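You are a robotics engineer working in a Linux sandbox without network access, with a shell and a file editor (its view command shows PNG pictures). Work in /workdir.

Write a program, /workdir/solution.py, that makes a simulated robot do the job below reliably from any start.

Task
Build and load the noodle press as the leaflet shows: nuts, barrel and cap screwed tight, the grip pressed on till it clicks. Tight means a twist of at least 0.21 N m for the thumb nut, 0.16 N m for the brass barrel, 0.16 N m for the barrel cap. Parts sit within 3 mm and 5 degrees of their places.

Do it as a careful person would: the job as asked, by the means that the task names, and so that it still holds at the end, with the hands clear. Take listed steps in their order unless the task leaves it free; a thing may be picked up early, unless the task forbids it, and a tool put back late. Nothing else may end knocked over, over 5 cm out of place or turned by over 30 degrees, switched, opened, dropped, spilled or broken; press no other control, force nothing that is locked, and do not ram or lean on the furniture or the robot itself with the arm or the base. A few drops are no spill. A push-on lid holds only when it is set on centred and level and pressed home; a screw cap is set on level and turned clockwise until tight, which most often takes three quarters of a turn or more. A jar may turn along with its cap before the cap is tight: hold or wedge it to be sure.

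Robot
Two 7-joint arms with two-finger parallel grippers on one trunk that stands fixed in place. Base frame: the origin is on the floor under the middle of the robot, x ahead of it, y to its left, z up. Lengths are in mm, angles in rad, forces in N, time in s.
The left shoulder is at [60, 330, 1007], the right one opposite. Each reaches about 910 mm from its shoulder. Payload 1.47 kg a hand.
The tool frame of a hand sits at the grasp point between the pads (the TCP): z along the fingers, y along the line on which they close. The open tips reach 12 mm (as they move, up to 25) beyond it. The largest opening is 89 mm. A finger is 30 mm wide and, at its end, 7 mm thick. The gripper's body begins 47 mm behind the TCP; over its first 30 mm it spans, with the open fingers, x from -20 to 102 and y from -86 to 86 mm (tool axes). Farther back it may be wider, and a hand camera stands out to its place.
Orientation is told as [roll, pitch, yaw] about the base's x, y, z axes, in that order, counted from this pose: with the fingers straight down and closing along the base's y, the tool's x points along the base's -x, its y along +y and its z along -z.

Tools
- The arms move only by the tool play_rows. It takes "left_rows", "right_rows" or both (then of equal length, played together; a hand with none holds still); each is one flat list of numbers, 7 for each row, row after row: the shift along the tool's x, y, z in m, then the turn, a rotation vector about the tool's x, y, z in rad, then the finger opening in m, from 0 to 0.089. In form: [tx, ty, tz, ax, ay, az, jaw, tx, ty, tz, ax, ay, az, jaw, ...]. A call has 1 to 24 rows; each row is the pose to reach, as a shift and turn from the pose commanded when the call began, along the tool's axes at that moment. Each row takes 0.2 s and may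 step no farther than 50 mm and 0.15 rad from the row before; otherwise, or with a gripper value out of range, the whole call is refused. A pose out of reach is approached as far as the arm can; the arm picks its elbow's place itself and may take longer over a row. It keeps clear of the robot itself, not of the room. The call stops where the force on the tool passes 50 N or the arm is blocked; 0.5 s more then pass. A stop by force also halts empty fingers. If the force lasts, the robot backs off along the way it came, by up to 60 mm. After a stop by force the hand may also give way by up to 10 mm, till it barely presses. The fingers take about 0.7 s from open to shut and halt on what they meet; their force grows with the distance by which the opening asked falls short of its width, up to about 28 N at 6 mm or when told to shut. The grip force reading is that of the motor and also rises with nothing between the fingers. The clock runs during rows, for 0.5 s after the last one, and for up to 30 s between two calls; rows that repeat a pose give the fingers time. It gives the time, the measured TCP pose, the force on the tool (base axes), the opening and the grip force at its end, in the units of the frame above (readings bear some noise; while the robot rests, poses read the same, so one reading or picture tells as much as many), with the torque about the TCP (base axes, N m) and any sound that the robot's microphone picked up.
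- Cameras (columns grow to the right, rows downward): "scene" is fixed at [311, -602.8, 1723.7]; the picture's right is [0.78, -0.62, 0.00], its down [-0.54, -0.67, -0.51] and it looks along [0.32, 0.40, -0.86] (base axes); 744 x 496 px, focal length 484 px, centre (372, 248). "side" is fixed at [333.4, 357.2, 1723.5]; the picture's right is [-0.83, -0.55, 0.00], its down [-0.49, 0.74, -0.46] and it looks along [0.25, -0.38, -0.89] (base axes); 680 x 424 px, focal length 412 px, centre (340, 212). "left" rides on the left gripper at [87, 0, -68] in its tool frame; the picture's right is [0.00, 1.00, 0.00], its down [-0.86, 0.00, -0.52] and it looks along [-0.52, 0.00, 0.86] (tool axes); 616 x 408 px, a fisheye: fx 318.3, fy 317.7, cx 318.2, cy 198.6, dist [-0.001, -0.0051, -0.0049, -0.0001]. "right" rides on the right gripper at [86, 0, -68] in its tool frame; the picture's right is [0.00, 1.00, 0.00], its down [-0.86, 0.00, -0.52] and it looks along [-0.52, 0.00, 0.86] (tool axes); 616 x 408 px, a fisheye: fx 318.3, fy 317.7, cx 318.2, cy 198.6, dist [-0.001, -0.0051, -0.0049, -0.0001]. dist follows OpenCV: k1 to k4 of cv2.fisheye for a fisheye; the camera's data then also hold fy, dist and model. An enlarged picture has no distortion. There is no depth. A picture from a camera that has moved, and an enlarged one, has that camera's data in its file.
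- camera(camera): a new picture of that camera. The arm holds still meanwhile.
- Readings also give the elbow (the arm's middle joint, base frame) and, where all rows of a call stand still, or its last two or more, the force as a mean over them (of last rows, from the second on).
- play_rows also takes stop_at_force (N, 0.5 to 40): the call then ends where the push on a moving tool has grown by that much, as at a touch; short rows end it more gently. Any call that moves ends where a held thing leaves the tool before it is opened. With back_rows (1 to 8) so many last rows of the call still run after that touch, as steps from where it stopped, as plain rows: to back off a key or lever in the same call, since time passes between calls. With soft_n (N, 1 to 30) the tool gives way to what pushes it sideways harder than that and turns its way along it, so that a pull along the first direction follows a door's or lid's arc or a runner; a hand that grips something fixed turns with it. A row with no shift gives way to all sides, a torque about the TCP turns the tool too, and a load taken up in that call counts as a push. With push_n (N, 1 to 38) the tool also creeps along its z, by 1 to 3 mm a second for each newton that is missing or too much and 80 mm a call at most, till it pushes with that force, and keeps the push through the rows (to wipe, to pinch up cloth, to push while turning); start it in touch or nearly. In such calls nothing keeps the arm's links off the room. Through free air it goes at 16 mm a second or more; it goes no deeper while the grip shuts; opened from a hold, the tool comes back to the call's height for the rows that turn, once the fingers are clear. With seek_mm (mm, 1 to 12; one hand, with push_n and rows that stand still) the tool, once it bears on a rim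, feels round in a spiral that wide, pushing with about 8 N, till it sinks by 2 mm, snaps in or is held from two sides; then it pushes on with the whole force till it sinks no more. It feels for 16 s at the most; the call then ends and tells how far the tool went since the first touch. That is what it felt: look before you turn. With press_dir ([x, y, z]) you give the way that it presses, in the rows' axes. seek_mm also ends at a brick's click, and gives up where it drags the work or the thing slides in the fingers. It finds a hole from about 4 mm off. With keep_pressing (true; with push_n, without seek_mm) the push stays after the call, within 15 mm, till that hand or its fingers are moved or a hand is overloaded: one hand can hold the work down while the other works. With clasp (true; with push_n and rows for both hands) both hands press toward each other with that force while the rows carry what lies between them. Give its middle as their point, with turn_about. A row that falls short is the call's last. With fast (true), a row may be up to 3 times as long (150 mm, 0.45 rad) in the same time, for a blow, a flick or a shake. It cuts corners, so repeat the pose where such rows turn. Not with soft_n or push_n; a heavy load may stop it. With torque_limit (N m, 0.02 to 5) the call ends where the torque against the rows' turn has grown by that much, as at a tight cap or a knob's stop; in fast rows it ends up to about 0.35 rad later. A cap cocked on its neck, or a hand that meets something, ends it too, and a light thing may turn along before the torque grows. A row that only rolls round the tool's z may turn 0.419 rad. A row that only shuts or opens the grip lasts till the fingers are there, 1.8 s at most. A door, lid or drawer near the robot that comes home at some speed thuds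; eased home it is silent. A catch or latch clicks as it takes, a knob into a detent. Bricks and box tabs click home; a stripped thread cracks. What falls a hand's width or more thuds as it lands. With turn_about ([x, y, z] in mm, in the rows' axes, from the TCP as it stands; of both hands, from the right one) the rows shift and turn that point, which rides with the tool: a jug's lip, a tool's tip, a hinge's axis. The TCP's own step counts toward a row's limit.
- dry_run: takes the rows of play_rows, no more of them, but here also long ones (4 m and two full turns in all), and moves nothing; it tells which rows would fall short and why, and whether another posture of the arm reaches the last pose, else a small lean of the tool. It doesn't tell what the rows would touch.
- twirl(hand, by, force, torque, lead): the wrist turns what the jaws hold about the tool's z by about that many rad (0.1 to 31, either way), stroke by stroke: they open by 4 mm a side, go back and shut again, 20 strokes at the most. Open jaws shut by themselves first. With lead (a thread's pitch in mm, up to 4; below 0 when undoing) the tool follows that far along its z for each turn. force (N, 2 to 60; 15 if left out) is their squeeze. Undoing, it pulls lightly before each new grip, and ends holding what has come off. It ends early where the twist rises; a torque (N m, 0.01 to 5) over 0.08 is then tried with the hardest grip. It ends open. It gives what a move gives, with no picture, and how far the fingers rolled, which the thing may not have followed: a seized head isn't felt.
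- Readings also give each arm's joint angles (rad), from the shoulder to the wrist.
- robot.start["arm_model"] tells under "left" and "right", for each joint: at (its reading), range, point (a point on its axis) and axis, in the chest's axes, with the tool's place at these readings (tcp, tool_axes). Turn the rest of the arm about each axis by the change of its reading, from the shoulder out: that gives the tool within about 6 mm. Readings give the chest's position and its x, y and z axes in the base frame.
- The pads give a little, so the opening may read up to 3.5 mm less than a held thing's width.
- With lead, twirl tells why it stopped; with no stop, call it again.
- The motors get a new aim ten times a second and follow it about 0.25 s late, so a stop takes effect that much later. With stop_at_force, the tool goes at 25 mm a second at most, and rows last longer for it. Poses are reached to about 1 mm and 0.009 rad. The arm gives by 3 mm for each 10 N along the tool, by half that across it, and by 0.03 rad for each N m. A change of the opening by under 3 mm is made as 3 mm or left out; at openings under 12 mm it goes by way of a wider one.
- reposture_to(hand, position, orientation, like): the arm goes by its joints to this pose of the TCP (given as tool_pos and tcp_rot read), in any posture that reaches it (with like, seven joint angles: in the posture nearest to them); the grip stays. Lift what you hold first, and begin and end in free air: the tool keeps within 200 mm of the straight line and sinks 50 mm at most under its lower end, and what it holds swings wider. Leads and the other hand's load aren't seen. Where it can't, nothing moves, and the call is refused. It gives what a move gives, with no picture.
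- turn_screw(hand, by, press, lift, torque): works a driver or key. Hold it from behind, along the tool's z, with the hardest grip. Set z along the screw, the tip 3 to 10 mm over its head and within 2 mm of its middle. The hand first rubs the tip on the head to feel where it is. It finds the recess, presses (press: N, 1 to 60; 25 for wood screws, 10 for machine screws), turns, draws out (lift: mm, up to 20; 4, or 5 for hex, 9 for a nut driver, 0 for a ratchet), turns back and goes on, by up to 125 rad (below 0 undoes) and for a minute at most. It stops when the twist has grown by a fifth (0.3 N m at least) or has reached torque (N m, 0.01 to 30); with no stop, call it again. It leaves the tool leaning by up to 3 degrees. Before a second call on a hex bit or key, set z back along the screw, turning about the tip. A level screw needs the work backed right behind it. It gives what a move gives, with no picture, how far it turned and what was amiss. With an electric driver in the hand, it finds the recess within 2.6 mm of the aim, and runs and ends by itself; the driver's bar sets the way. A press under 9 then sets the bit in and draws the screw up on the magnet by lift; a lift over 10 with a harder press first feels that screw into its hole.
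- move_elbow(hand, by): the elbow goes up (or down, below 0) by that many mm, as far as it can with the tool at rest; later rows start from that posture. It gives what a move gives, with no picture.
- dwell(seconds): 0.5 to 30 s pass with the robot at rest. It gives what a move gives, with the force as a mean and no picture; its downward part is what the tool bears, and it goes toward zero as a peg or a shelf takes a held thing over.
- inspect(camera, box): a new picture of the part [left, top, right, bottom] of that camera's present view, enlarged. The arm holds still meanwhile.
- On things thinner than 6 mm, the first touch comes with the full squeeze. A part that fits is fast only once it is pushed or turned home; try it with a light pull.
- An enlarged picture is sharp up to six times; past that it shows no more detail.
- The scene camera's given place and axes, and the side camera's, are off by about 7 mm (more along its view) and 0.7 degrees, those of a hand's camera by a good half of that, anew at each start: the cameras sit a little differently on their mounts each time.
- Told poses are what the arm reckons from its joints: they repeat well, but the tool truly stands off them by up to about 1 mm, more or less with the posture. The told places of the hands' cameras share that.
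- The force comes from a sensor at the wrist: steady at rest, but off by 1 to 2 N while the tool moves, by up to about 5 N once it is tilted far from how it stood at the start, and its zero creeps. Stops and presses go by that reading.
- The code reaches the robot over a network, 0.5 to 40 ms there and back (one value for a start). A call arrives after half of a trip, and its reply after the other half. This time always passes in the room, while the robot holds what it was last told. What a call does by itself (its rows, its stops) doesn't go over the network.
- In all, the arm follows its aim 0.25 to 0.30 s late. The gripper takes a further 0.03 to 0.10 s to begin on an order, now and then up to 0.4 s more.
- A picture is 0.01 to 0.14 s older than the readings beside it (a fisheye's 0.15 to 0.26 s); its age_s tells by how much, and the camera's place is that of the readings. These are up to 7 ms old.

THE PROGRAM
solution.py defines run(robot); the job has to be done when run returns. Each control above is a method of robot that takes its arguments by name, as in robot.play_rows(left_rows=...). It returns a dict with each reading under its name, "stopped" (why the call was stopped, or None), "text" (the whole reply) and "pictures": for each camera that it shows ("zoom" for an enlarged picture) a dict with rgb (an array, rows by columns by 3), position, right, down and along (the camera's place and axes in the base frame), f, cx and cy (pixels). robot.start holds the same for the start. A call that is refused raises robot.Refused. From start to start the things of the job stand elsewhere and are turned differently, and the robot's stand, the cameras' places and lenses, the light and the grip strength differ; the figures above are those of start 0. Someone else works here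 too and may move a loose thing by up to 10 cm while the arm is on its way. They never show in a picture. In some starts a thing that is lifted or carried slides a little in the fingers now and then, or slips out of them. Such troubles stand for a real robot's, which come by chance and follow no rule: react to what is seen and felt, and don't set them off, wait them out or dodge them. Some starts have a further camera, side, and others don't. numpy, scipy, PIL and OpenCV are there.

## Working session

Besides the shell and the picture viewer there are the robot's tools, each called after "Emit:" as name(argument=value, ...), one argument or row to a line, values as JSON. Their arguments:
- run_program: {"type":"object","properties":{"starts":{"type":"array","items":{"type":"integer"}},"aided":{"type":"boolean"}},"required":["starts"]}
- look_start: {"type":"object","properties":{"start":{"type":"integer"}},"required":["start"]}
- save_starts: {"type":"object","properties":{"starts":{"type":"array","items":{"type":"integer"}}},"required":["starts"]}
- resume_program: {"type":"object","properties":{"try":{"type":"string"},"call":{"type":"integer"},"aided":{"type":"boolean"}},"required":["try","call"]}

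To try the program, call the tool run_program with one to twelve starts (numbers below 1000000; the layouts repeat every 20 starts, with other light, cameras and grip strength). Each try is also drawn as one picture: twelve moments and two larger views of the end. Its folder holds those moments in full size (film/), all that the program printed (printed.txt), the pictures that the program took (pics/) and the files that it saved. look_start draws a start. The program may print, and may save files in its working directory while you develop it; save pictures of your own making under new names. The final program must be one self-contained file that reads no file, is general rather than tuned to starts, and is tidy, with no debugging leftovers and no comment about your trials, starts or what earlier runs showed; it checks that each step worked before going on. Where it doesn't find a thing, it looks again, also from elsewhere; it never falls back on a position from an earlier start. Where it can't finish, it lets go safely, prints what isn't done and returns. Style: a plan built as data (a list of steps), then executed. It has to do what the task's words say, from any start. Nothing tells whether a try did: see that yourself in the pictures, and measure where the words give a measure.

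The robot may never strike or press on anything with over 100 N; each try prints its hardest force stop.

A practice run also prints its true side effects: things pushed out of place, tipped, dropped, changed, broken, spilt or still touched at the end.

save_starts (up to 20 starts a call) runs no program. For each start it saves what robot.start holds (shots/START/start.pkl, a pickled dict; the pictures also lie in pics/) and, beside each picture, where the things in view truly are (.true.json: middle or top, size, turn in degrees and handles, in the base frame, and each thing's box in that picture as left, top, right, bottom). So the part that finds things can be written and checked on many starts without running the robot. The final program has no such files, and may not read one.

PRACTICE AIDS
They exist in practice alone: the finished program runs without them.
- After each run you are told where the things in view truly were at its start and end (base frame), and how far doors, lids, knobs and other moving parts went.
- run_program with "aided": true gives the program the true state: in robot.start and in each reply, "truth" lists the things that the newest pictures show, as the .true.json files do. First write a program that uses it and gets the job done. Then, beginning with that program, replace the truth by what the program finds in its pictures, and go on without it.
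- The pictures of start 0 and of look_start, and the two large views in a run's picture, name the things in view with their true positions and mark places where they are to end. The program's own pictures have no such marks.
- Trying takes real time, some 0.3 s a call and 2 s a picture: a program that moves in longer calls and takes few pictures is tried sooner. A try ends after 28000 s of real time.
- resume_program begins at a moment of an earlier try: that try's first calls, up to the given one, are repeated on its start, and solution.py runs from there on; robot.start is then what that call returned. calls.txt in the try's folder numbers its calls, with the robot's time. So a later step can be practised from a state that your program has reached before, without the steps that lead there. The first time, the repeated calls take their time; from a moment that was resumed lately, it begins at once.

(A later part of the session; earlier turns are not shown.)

Emit:
run_program(
  starts=[301,302,303,304,305,306,307,308,309,310],
)

```text
start 301: the program ran to its end; ended at 1413 s after 838 calls; force stops 0; side effects: none; picture: runs/043_start301/film.png
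truly, at the start (base frame, mm): press base middle [422.0, -503.0, 799.0], turned -131.0 degrees; catching cup middle [598.0, -573.0, 756.0], turned 46.0 degrees; press yoke middle [698.0, -447.0, 750.0], turned 149.0 degrees; press leg middle [704.0, -201.0, 787.0], turned -132.0 degrees; press leg middle [741.0, -234.0, 787.0], turned -132.0 degrees; press leg middle [779.0, -267.0, 787.0], turned -132.0 degrees; noodle die middle [567.0, -303.0, 748.0], turned -176.0 degrees; dough roll middle [484.0, -682.0, 757.0], turned -113.0 degrees; press plunger middle [346.0, -785.0, 783.0], turned -135.0 degrees; thumb nut middle [549.0, -399.0, 748.0], turned 56.0 degrees; thumb nut middle [458.0, -321.0, 748.0], turned -163.0 degrees; thumb nut middle [623.0, -170.0, 748.0], turned -30.0 degrees; brass barrel middle [323.0, -669.0, 767.0], turned 12.0 degrees; barrel cap middle [46.0, -660.0, 748.0], turned -152.0 degrees; plunger grip middle [135.0, -760.0, 755.0], turned -110.0 degrees
truly, at the end (base frame, mm): press base middle [422.0, -503.0, 799.0], turned -132.0 degrees; catching cup middle [421.0, -504.0, 772.0], turned -33.0 degrees; press yoke middle [405.0, -509.0, 841.0], turned 108.0 degrees; press leg middle [436.0, -433.0, 793.0], turned -120.0 degrees; press leg middle [476.0, -552.0, 793.0], turned -126.0 degrees; press leg middle [354.0, -527.0, 793.0], turned -173.0 degrees; noodle die middle [422.0, -504.0, 852.0], turned 162.0 degrees; dough roll middle [422.0, -505.0, 878.0], turned -122.0 degrees; press plunger middle [422.0, -504.0, 939.0], turned -107.0 degrees; thumb nut middle [437.0, -433.0, 852.0], turned 37.0 degrees; thumb nut middle [476.0, -551.0, 852.0], turned 159.0 degrees; thumb nut middle [354.0, -526.0, 852.0], turned -96.0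 degrees; brass barrel middle [422.0, -504.0, 882.0], turned 125.0 degrees; barrel cap middle [422.0, -504.0, 918.0], turned 104.0 degrees; plunger grip middle [422.0, -504.0, 986.0], turned -62.0 degrees

start 302: the program ran to its end; ended at 1489 s after 881 calls; force stops 0; side effects: none; picture: runs/043_start302/film.png
truly, at the start (base frame, mm): press base middle [675.0, -150.0, 799.0], turned -90.0 degrees; catching cup middle [794.0, -339.0, 756.0], turned -130.0 degrees; press yoke middle [703.0, 67.0, 750.0], turned -81.0 degrees; press leg middle [616.0, 245.0, 787.0], turned -80.0 degrees; press leg middle [665.0, 253.0, 787.0], turned -80.0 degrees; press leg middle [714.0, 262.0, 787.0], turned -80.0 degrees; noodle die middle [543.0, -101.0, 748.0], turned -107.0 degrees; dough roll middle [789.0, -450.0, 757.0], turned -126.0 degrees; press plunger middle [534.0, -304.0, 783.0], turned 137.0 degrees; thumb nut middle [549.0, 51.0, 748.0], turned -28.0 degrees; thumb nut middle [544.0, 109.0, 748.0], turned 155.0 degrees; thumb nut middle [517.0, 251.0, 748.0], turned -116.0 degrees; brass barrel middle [602.0, -467.0, 767.0], turned 11.0 degrees; barrel cap middle [826.0, -140.0, 748.0], turned -158.0 degrees; plunger grip middle [649.0, -596.0, 755.0], turned 130.0 degrees; peg board middle [665.0, 253.0, 754.0], turned -80.0 degrees
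truly, at the end (base frame, mm): press base middle [665.0, -189.0, 799.0], turned -90.0 degrees; catching cup middle [665.0, -191.0, 772.0], turned -67.0 degrees; press yoke middle [683.0, -189.0, 841.0], turned -89.0 degrees; press leg middle [629.0, -128.0, 793.0], turned -107.0 degrees; press leg middle [629.0, -252.0, 793.0], turned -160.0 degrees; press leg middle [737.0, -190.0, 793.0], turned -79.0 degrees; noodle die middle [665.0, -189.0, 852.0], turned -111.0 degrees; dough roll middle [666.0, -190.0, 878.0], turned -107.0 degrees; press plunger middle [666.0, -190.0, 939.0], turned 148.0 degrees; thumb nut middle [629.0, -127.0, 852.0], turned -37.0 degrees; thumb nut middle [629.0, -252.0, 852.0], turned 104.0 degrees; thumb nut middle [737.0, -189.0, 852.0], turned -167.0 degrees; brass barrel middle [665.0, -190.0, 882.0], turned 157.0 degrees; barrel cap middle [665.0, -190.0, 918.0], turned 88.0 degrees; plunger grip middle [666.0, -190.0, 986.0], turned 165.0 degrees; green cruet middle [140.0, -910.0, 797.0], turned -180.0 degrees

start 303: the program ran to its end; ended at 1369 s after 819 calls; force stops 0; side effects: none; picture: runs/043_start303/film.png
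truly, at the start (base frame, mm): press base middle [662.0, -65.0, 799.0], turned 89.0 degrees; catching cup middle [763.0, -239.0, 756.0], turned 6.0 degrees; press yoke middle [693.0, 160.0, 750.0], turned -90.0 degrees; press leg middle [644.0, 350.0, 787.0], turned -118.0 degrees; press leg middle [688.0, 326.0, 787.0], turned -118.0 degrees; press leg middle [732.0, 302.0, 787.0], turned -118.0 degrees; noodle die middle [781.0, -325.0, 748.0], turned -166.0 degrees; dough roll middle [658.0, -410.0, 757.0], turned 57.0 degrees; press plunger middle [660.0, -302.0, 783.0], turned -159.0 degrees; thumb nut middle [847.0, -59.0, 748.0], turned 8.0 degrees; thumb nut middle [793.0, 77.0, 748.0], turned -91.0 degrees; thumb nut middle [591.0, 208.0, 748.0], turned 115.0 degrees; brass barrel middle [749.0, -411.0, 767.0], turned 98.0 degrees; barrel cap middle [551.0, -287.0, 748.0], turned -52.0 degrees; plunger grip middle [547.0, -377.0, 755.0], turned -113.0 degrees
truly, at the end (base frame, mm): press base middle [662.0, -64.0, 799.0], turned 89.0 degrees; catching cup middle [662.0, -64.0, 772.0], turned -12.0 degrees; press yoke middle [671.0, -49.0, 841.0], turned -32.0 degrees; press leg middle [589.0, -63.0, 793.0], turned -145.0 degrees; press leg middle [699.0, -3.0, 793.0], turned -147.0 degrees; press leg middle [696.0, -128.0, 793.0], turned -132.0 degrees; noodle die middle [662.0, -64.0, 852.0], turned -174.0 degrees; dough roll middle [663.0, -64.0, 878.0], turned 88.0 degrees; press plunger middle [662.0, -64.0, 939.0], turned -135.0 degrees; thumb nut middle [696.0, -127.0, 852.0], turned -169.0 degrees; thumb nut middle [699.0, -3.0, 852.0], turned -114.0 degrees; thumb nut middle [590.0, -63.0, 852.0], turned 71.0 degrees; brass barrel middle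 [662.0, -64.0, 882.0], turned 119.0 degrees; barrel cap middle [662.0, -64.0, 918.0], turned 149.0 degrees; plunger grip middle [662.0, -64.0, 986.0], turned -79.0 degrees; green cruet middle [140.0, -810.0, 797.0], turned -180.0 degrees

start 304: the program ran to its end; ended at 1363 s after 804 calls; force stops 0; side effects: none; picture: runs/043_start304/film.png
truly, at the start (base frame, mm): press base middle [687.0, -43.0, 799.0], turned -1.0 degrees; catching cup middle [832.0, -230.0, 756.0], turned 72.0 degrees; press yoke middle [808.0, 165.0, 750.0], turned -118.0 degrees; press leg middle [615.0, 349.0, 787.0], turned -103.0 degrees; press leg middle [663.0, 338.0, 787.0], turned -103.0 degrees; press leg middle [712.0, 327.0, 787.0], turned -103.0 degrees; noodle die middle [543.0, -76.0, 748.0], turned 69.0 degrees; dough roll middle [555.0, -361.0, 757.0], turned 16.0 degrees; press plunger middle [570.0, -476.0, 783.0], turned -154.0 degrees; thumb nut middle [546.0, 20.0, 748.0], turned -77.0 degrees; thumb nut middle [544.0, 299.0, 748.0], turned -39.0 degrees; thumb nut middle [837.0, 314.0, 748.0], turned -41.0 degrees; brass barrel middle [647.0, -288.0, 767.0], turned 156.0 degrees; barrel cap middle [548.0, -241.0, 748.0], turned -66.0 degrees; plunger grip middle [768.0, -426.0, 755.0], turned -24.0 degrees
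truly, at the end (base frame, mm): press base middle [686.0, -45.0, 799.0], turned -2.0 degrees; catching cup middle [686.0, -43.0, 772.0], turned 153.0 degrees; press yoke middle [701.0, -54.0, 841.0], turned -122.0 degrees; press leg middle [622.0, -77.0, 793.0], turned -149.0 degrees; press leg middle [689.0, 27.0, 793.0], turned -143.0 degrees; press leg middle [747.0, -83.0, 793.0], turned -98.0 degrees; noodle die middle [686.0, -43.0, 852.0], turned 60.0 degrees; dough roll middle [687.0, -42.0, 878.0], turned 48.0 degrees; press plunger middle [686.0, -43.0, 939.0], turned -113.0 degrees; thumb nut middle [622.0, -78.0, 852.0], turned -116.0 degrees; thumb nut middle [689.0, 27.0, 852.0], turned -69.0 degrees; thumb nut middle [747.0, -83.0, 852.0], turned -84.0 degrees; brass barrel middle [686.0, -44.0, 882.0], turned -80.0 degrees; barrel cap middle [686.0, -44.0, 918.0], turned 178.0 degrees; plunger grip middle [686.0, -43.0, 986.0], turned 8.0 degrees; green cruet middle [140.0, -810.0, 797.0], turned -180.0 degrees

start 305: the program ran to its end; ended at 1483 s after 869 calls; force stops 0; side effects: none; picture: runs/043_start305/film.png
truly, at the start (base frame, mm): press base middle [675.0, -100.0, 799.0], turned -90.0 degrees; catching cup middle [869.0, -216.0, 756.0], turned 14.0 degrees; press yoke middle [755.0, 103.0, 750.0], turned -105.0 degrees; press leg middle [649.0, 268.0, 787.0], turned -106.0 degrees; press leg middle [697.0, 254.0, 787.0], turned -106.0 degrees; press leg middle [745.0, 241.0, 787.0], turned -106.0 degrees; noodle die middle [666.0, -354.0, 748.0], turned -168.0 degrees; dough roll middle [825.0, -49.0, 757.0], turned 39.0 degrees; press plunger middle [538.0, -161.0, 783.0], turned -18.0 degrees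; thumb nut middle [600.0, -348.0, 748.0], turned 76.0 degrees; thumb nut middle [589.0, 58.0, 748.0], turned 37.0 degrees; thumb nut middle [546.0, 258.0, 748.0], turned -162.0 degrees; brass barrel middle [624.0, -440.0, 767.0], turned 14.0 degrees; barrel cap middle [789.0, -435.0, 748.0], turned -120.0 degrees; plunger grip middle [634.0, -236.0, 755.0], turned -13.0 degrees
truly, at the end (base frame, mm): press base middle [675.0, -100.0, 799.0], turned -90.0 degrees; catching cup middle [676.0, -100.0, 772.0], turned -17.0 degrees; press yoke middle [693.0, -100.0, 841.0], turned -90.0 degrees; press leg middle [639.0, -38.0, 793.0], turned -133.0 degrees; press leg middle [638.0, -163.0, 793.0], turned -141.0 degrees; press leg middle [747.0, -101.0, 793.0], turned -160.0 degrees; noodle die middle [675.0, -100.0, 852.0], turned -165.0 degrees; dough roll middle [675.0, -99.0, 878.0], turned -6.0 degrees; press plunger middle [674.0, -100.0, 939.0], turned 8.0 degrees; thumb nut middle [747.0, -100.0, 852.0], turned 105.0 degrees; thumb nut middle [639.0, -38.0, 852.0], turned -6.0 degrees; thumb nut middle [639.0, -162.0, 852.0], turned 149.0 degrees; brass barrel middle [675.0, -100.0, 882.0], turned 168.0 degrees; barrel cap middle [675.0, -100.0, 918.0], turned 95.0 degrees; plunger grip middle [674.0, -100.0, 986.0], turned -37.0 degrees; green cruet middle [140.0, -860.0, 797.0], turned -180.0 degrees

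start 306: the program ran to its end; ended at 1406 s after 830 calls; force stops 0; side effects: none; picture: runs/043_start306/film.png
truly, at the start (base frame, mm): press base middle [671.0, -91.0, 799.0], turned -85.0 degrees; catching cup middle [718.0, -446.0, 756.0], turned 89.0 degrees; press yoke middle [743.0, 177.0, 750.0], turned 79.0 degrees; press leg middle [656.0, 346.0, 787.0], turned -98.0 degrees; press leg middle [705.0, 339.0, 787.0], turned -98.0 degrees; press leg middle [755.0, 332.0, 787.0], turned -98.0 degrees; noodle die middle [543.0, -437.0, 748.0], turned -119.0 degrees; dough roll middle [850.0, -69.0, 757.0], turned 65.0 degrees; press plunger middle [856.0, -174.0, 783.0], turned -83.0 degrees; thumb nut middle [586.0, 132.0, 748.0], turned -160.0 degrees; thumb nut middle [574.0, 215.0, 748.0], turned 172.0 degrees; thumb nut middle [535.0, 130.0, 748.0], turned -7.0 degrees; brass barrel middle [646.0, -274.0, 767.0], turned 125.0 degrees; barrel cap middle [514.0, -158.0, 748.0], turned -27.0 degrees; plunger grip middle [813.0, -288.0, 755.0], turned -1.0 degrees
truly, at the end (base frame, mm): press base middle [671.0, -91.0, 799.0], turned -86.0 degrees; catching cup middle [671.0, -90.0, 772.0], turned 156.0 degrees; press yoke middle [661.0, -76.0, 841.0], turned 34.0 degrees; press leg middle [630.0, -31.0, 793.0], turned -150.0 degrees; press leg middle [640.0, -156.0, 793.0], turned -137.0 degrees; press leg middle [743.0, -86.0, 793.0], turned -106.0 degrees; noodle die middle [671.0, -91.0, 852.0], turned -78.0 degrees; dough roll middle [671.0, -90.0, 878.0], turned 78.0 degrees; press plunger middle [672.0, -90.0, 939.0], turned -78.0 degrees; thumb nut middle [639.0, -156.0, 852.0], turned 163.0 degrees;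 thumb nut middle [743.0, -86.0, 852.0], turned 133.0 degrees; thumb nut middle [631.0, -31.0, 852.0], turned -42.0 degrees; brass barrel middle [671.0, -91.0, 882.0], turned -108.0 degrees; barrel cap middle [671.0, -91.0, 918.0], turned 145.0 degrees; plunger grip middle [672.0, -90.0, 986.0], turned 15.0 degrees; green cruet middle [140.0, -810.0, 797.0], turned -180.0 degrees

start 307: the program ran to its end; ended at 1454 s after 907 calls; force stops 0; side effects: none; picture: runs/043_start307/film.png
truly, at the start (base frame, mm): press base middle [691.0, -55.0, 799.0], turned -96.0 degrees; catching cup middle [779.0, -233.0, 756.0], turned -176.0 degrees; press yoke middle [700.0, 142.0, 750.0], turned 90.0 degrees; press leg middle [634.0, 327.0, 787.0], turned -72.0 degrees; press leg middle [682.0, 343.0, 787.0], turned -72.0 degrees; press leg middle [729.0, 359.0, 787.0], turned -72.0 degrees; noodle die middle [589.0, -279.0, 748.0], turned 76.0 degrees; dough roll middle [535.0, -114.0, 757.0], turned -91.0 degrees; press plunger middle [510.0, -353.0, 783.0], turned 178.0 degrees; thumb nut middle [594.0, 166.0, 748.0], turned 69.0 degrees; thumb nut middle [597.0, 250.0, 748.0], turned 177.0 degrees; thumb nut middle [545.0, 70.0, 748.0], turned 37.0 degrees; brass barrel middle [739.0, -450.0, 767.0], turned 16.0 degrees; barrel cap middle [646.0, -351.0, 748.0], turned 175.0 degrees; plunger grip middle [614.0, -463.0, 755.0], turned 124.0 degrees
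truly, at the end (base frame, mm): press base middle [691.0, -55.0, 799.0], turned -95.0 degrees; catching cup middle [691.0, -57.0, 772.0], turned -126.0 degrees; press yoke middle [684.0, -39.0, 841.0], turned 24.0 degrees; press leg middle [662.0, 10.0, 793.0], turned -101.0 degrees; press leg middle [649.0, -114.0, 793.0], turned -101.0 degrees; press leg middle [763.0, -62.0, 793.0], turned -75.0 degrees; noodle die middle [692.0, -55.0, 852.0], turned 94.0 degrees; dough roll middle [694.0, -54.0, 878.0], turned -80.0 degrees; press plunger middle [692.0, -55.0, 939.0], turned -154.0 degrees; thumb nut middle [650.0, -114.0, 852.0], turned 31.0 degrees; thumb nut middle [763.0, -62.0, 852.0], turned 137.0 degrees; thumb nut middle [661.0, 10.0, 852.0], turned 40.0 degrees; brass barrel middle [692.0, -55.0, 882.0], turned 160.0 degrees; barrel cap middle [692.0, -55.0, 918.0], turned 20.0 degrees; plunger grip middle [692.0, -55.0, 986.0], turned 163.0 degrees; green cruet middle [140.0, -810.0, 797.0], turned -180.0 degrees

start 308: the program ran to its end; ended at 1396 s after 796 calls; force stops 0; side effects: none; picture: runs/043_start308/film.png
truly, at the start (base frame, mm): press base middle [675.0, -150.0, 799.0], turned -90.0 degrees; catching cup middle [865.0, -168.0, 756.0], turned 13.0 degrees; press yoke middle [698.0, 58.0, 750.0], turned -138.0 degrees; press leg middle [618.0, 233.0, 787.0], turned -106.0 degrees; press leg middle [666.0, 220.0, 787.0], turned -106.0 degrees; press leg middle [714.0, 206.0, 787.0], turned -106.0 degrees; noodle die middle [565.0, -329.0, 748.0], turned -130.0 degrees; dough roll middle [889.0, -281.0, 757.0], turned 161.0 degrees; press plunger middle [543.0, -534.0, 783.0], turned -85.0 degrees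; thumb nut middle [529.0, -226.0, 748.0], turned -148.0 degrees; thumb nut middle [531.0, 34.0, 748.0], turned 40.0 degrees; thumb nut middle [868.0, -79.0, 748.0], turned 75.0 degrees; brass barrel middle [639.0, -443.0, 767.0], turned 70.0 degrees; barrel cap middle [805.0, -550.0, 748.0], turned 84.0 degrees; plunger grip middle [730.0, -367.0, 755.0], turned -36.0 degrees
truly, at the end (base frame, mm): press base middle [675.0, -150.0, 799.0], turned -90.0 degrees; catching cup middle [674.0, -151.0, 772.0], turned -105.0 degrees; press yoke middle [692.0, -150.0, 841.0], turned -90.0 degrees; press leg middle [639.0, -87.0, 793.0], turned -130.0 degrees; press leg middle [638.0, -212.0, 793.0], turned -111.0 degrees; press leg middle [747.0, -150.0, 793.0], turned -90.0 degrees; noodle die middle [675.0, -150.0, 852.0], turned -117.0 degrees; dough roll middle [674.0, -150.0, 878.0], turned -177.0 degrees; press plunger middle [674.0, -151.0, 939.0], turned -40.0 degrees; thumb nut middle [639.0, -88.0, 852.0], turned -170.0 degrees; thumb nut middle [639.0, -212.0, 852.0], turned -2.0 degrees; thumb nut middle [747.0, -150.0, 852.0], turned 114.0 degrees; brass barrel middle [674.0, -150.0, 882.0], turned 154.0 degrees; barrel cap middle [674.0, -150.0, 918.0], turned -51.0 degrees; plunger grip middle [674.0, -151.0, 986.0], turned -14.0 degrees; green cruet middle [140.0, -910.0, 797.0], turned -180.0 degrees

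start 309: the program ran to its end; ended at 1446 s after 848 calls; force stops 0; side effects: none; picture: runs/043_start309/film.png
truly, at the start (base frame, mm): press base middle [608.0, -41.0, 799.0], turned 86.0 degrees; catching cup middle [828.0, -134.0, 756.0], turned -122.0 degrees; press yoke middle [849.0, 221.0, 750.0], turned 105.0 degrees; press leg middle [616.0, 331.0, 787.0], turned -93.0 degrees; press leg middle [666.0, 328.0, 787.0], turned -93.0 degrees; press leg middle [716.0, 326.0, 787.0], turned -93.0 degrees; noodle die middle [758.0, -312.0, 748.0], turned 143.0 degrees; dough roll middle [746.0, -21.0, 757.0], turned -24.0 degrees; press plunger middle [843.0, -25.0, 783.0], turned 144.0 degrees; thumb nut middle [677.0, 161.0, 748.0], turned 112.0 degrees; thumb nut middle [659.0, 243.0, 748.0], turned -152.0 degrees; thumb nut middle [659.0, 389.0, 748.0], turned 4.0 degrees; brass barrel middle [573.0, -349.0, 767.0], turned -69.0 degrees; barrel cap middle [666.0, -244.0, 748.0], turned 175.0 degrees; plunger grip middle [642.0, -432.0, 755.0], turned 87.0 degrees; peg board middle [666.0, 328.0, 754.0], turned -93.0 degrees
truly, at the end (base frame, mm): press base middle [608.0, -41.0, 799.0], turned 86.0 degrees; catching cup middle [609.0, -40.0, 772.0], turned -123.0 degrees; press yoke middle [590.0, -40.0, 841.0], turned 86.0 degrees; press leg middle [648.0, 20.0, 793.0], turned -125.0 degrees; press leg middle [536.0, -35.0, 793.0], turned -124.0 degrees; press leg middle [640.0, -105.0, 793.0], turned -130.0 degrees; noodle die middle [608.0, -40.0, 852.0], turned 171.0 degrees; dough roll middle [607.0, -40.0, 878.0], turned -16.0 degrees; press plunger middle [609.0, -41.0, 939.0], turned 113.0 degrees; thumb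 nut middle [536.0, -36.0, 852.0], turned 75.0 degrees; thumb nut middle [648.0, 19.0, 852.0], turned 171.0 degrees; thumb nut middle [640.0, -105.0, 852.0], turned -133.0 degrees; brass barrel middle [608.0, -41.0, 882.0], turned 173.0 degrees; barrel cap middle [608.0, -41.0, 918.0], turned 16.0 degrees; plunger grip middle [609.0, -41.0, 986.0], turned 126.0 degrees; green cruet middle [140.0, -810.0, 797.0], turned -180.0 degrees

start 310: the program ran to its end; ended at 1455 s after 854 calls; force stops 0; side effects: none; picture: runs/043_start310/film.png
truly, at the start (base frame, mm): press base middle [675.0, -150.0, 799.0], turned -90.0 degrees; catching cup middle [731.0, -474.0, 756.0], turned 20.0 degrees; press yoke middle [730.0, 79.0, 750.0], turned -145.0 degrees; press leg middle [645.0, 254.0, 787.0], turned -89.0 degrees; press leg middle [695.0, 254.0, 787.0], turned -89.0 degrees; press leg middle [745.0, 255.0, 787.0], turned -89.0 degrees; noodle die middle [858.0, -104.0, 748.0], turned -14.0 degrees; dough roll middle [568.0, -468.0, 757.0], turned -162.0 degrees; press plunger middle [850.0, -292.0, 783.0], turned -172.0 degrees; thumb nut middle [585.0, 78.0, 748.0], turned -117.0 degrees; thumb nut middle [517.0, 72.0, 748.0], turned 117.0 degrees; thumb nut middle [531.0, -11.0, 748.0], turned 28.0 degrees; brass barrel middle [761.0, -308.0, 767.0], turned -70.0 degrees; barrel cap middle [652.0, -352.0, 748.0], turned 101.0 degrees; plunger grip middle [579.0, -573.0, 755.0], turned -131.0 degrees
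truly, at the end (base frame, mm): press base middle [674.0, -152.0, 799.0], turned -91.0 degrees; catching cup middle [675.0, -153.0, 772.0], turned 82.0 degrees; press yoke middle [666.0, -168.0, 841.0], turned 149.0 degrees; press leg middle [639.0, -89.0, 793.0], turned -104.0 degrees; press leg middle [637.0, -214.0, 793.0], turned -161.0 degrees; press leg middle [746.0, -153.0, 793.0], turned -93.0 degrees; noodle die middle [676.0, -153.0, 852.0], turned 47.0 degrees; dough roll middle [675.0, -152.0, 878.0], turned -129.0 degrees; press plunger middle [676.0, -152.0, 939.0], turned -158.0 degrees; thumb nut middle [746.0, -153.0, 852.0], turned -160.0 degrees; thumb nut middle [640.0, -89.0, 852.0], turned 126.0 degrees; thumb nut middle [637.0, -213.0, 852.0], turned -6.0 degrees; brass barrel middle [675.0, -152.0, 882.0], turned -108.0 degrees; barrel cap middle [675.0, -152.0, 918.0], turned -56.0 degrees; plunger grip middle [676.0, -152.0, 986.0], turned -90.0 degrees; green cruet middle [140.0, -910.0, 797.0], turned -180.0 degrees
```

```bash
cd /workdir; ls runs | tail -5; ls runs/043; ls runs/043/* | head -30; wc solution.py; cmp solution.py dev/final_043.py && echo same
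```

```text
043_start306
043_start307
043_start308
043_start309
043_start310
  2255  13381 112625 solution.py
samels: cannot access 'runs/043': No such file or directory
ls: cannot access 'runs/043/*': No such file or directory
```

```bash
cd /workdir; ls runs/043_start301; for s in 301 302 303 304 305 306 307 308 309 310; do echo "== $s"; cat runs/043_start$s/printed.txt | head -30; grep -ciE "thud|left the tool|slid" runs/043_start$s/calls.txt; done; head -5 runs/043_start301/calls.txt; cat dev/slips.py
```

```text
calls.txt
film
film.png
pics
printed.txt
solution.py
== 301
0
== 302
0
== 303
0
== 304
0
== 305
0
== 306
0
== 307
0
== 308
0
== 309
0
== 310
0
1 4.1 s play_rows
2 5.8 s reposture_to
3 11.3 s play_rows
4 13.3 s play_rows
5 13.3 s camera
import glob,re,sys
for f in sorted(glob.glob('/workdir/runs/*/log.txt')):
    n=int(f.split('/')[-2][:3])
    if n<int(sys.argv[1]): continue
    L=open(f).read().split('\n'); kind=None
    for i,l in enumerate(L):
        if m:=re.search(r'\[\d+ (\d+)s\]   grasp (\w+)',l): kind=m[2]; t0=int(m[1]); at=last
        if m:=re.search(r'travel \w+ (\[.*?\])',l): last=m[1]
        if 'TROUBLE' in l and ('left the tool' in l or 'slipped' in l):
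            t=int(re.search(r' (\d+)s\]',l)[1]); row=re.search(r'row (\d+)',l)
            fo=next((x.split('found')[1] for x in L[i:i+14] if re.search('found %s \['%kind,x)),'NOT FOUND')
            print(f.split('/')[-2],kind,'dt',t-t0,'row',row and row[1],'from',at,'->',fo[:50])
```

```bash
cd /workdir; for s in 301 302 303 304 305 306 307 308 309 310; do echo "$s $(wc -l < runs/043_start$s/calls.txt) $(tail -1 runs/043_start$s/calls.txt)"; done; cut -d' ' -f4- runs/043_start30*/calls.txt runs/043_start310/calls.txt | sort | uniq -c | sort -rn | head -20
```

```text
301 838 838 1413.3 s play_rows
302 881 881 1488.5 s play_rows
303 819 819 1368.7 s play_rows
304 804 804 1362.6 s play_rows
305 869 869 1483.3 s play_rows
306 830 830 1406.3 s play_rows
307 907 907 1454.0 s play_rows
308 796 796 1395.6 s play_rows
309 848 848 1445.6 s play_rows
310 854 854 1455.0 s play_rows
   6193 play_rows
   1698 inspect
    472 camera
     42 reposture_to
     41 move_elbow
```

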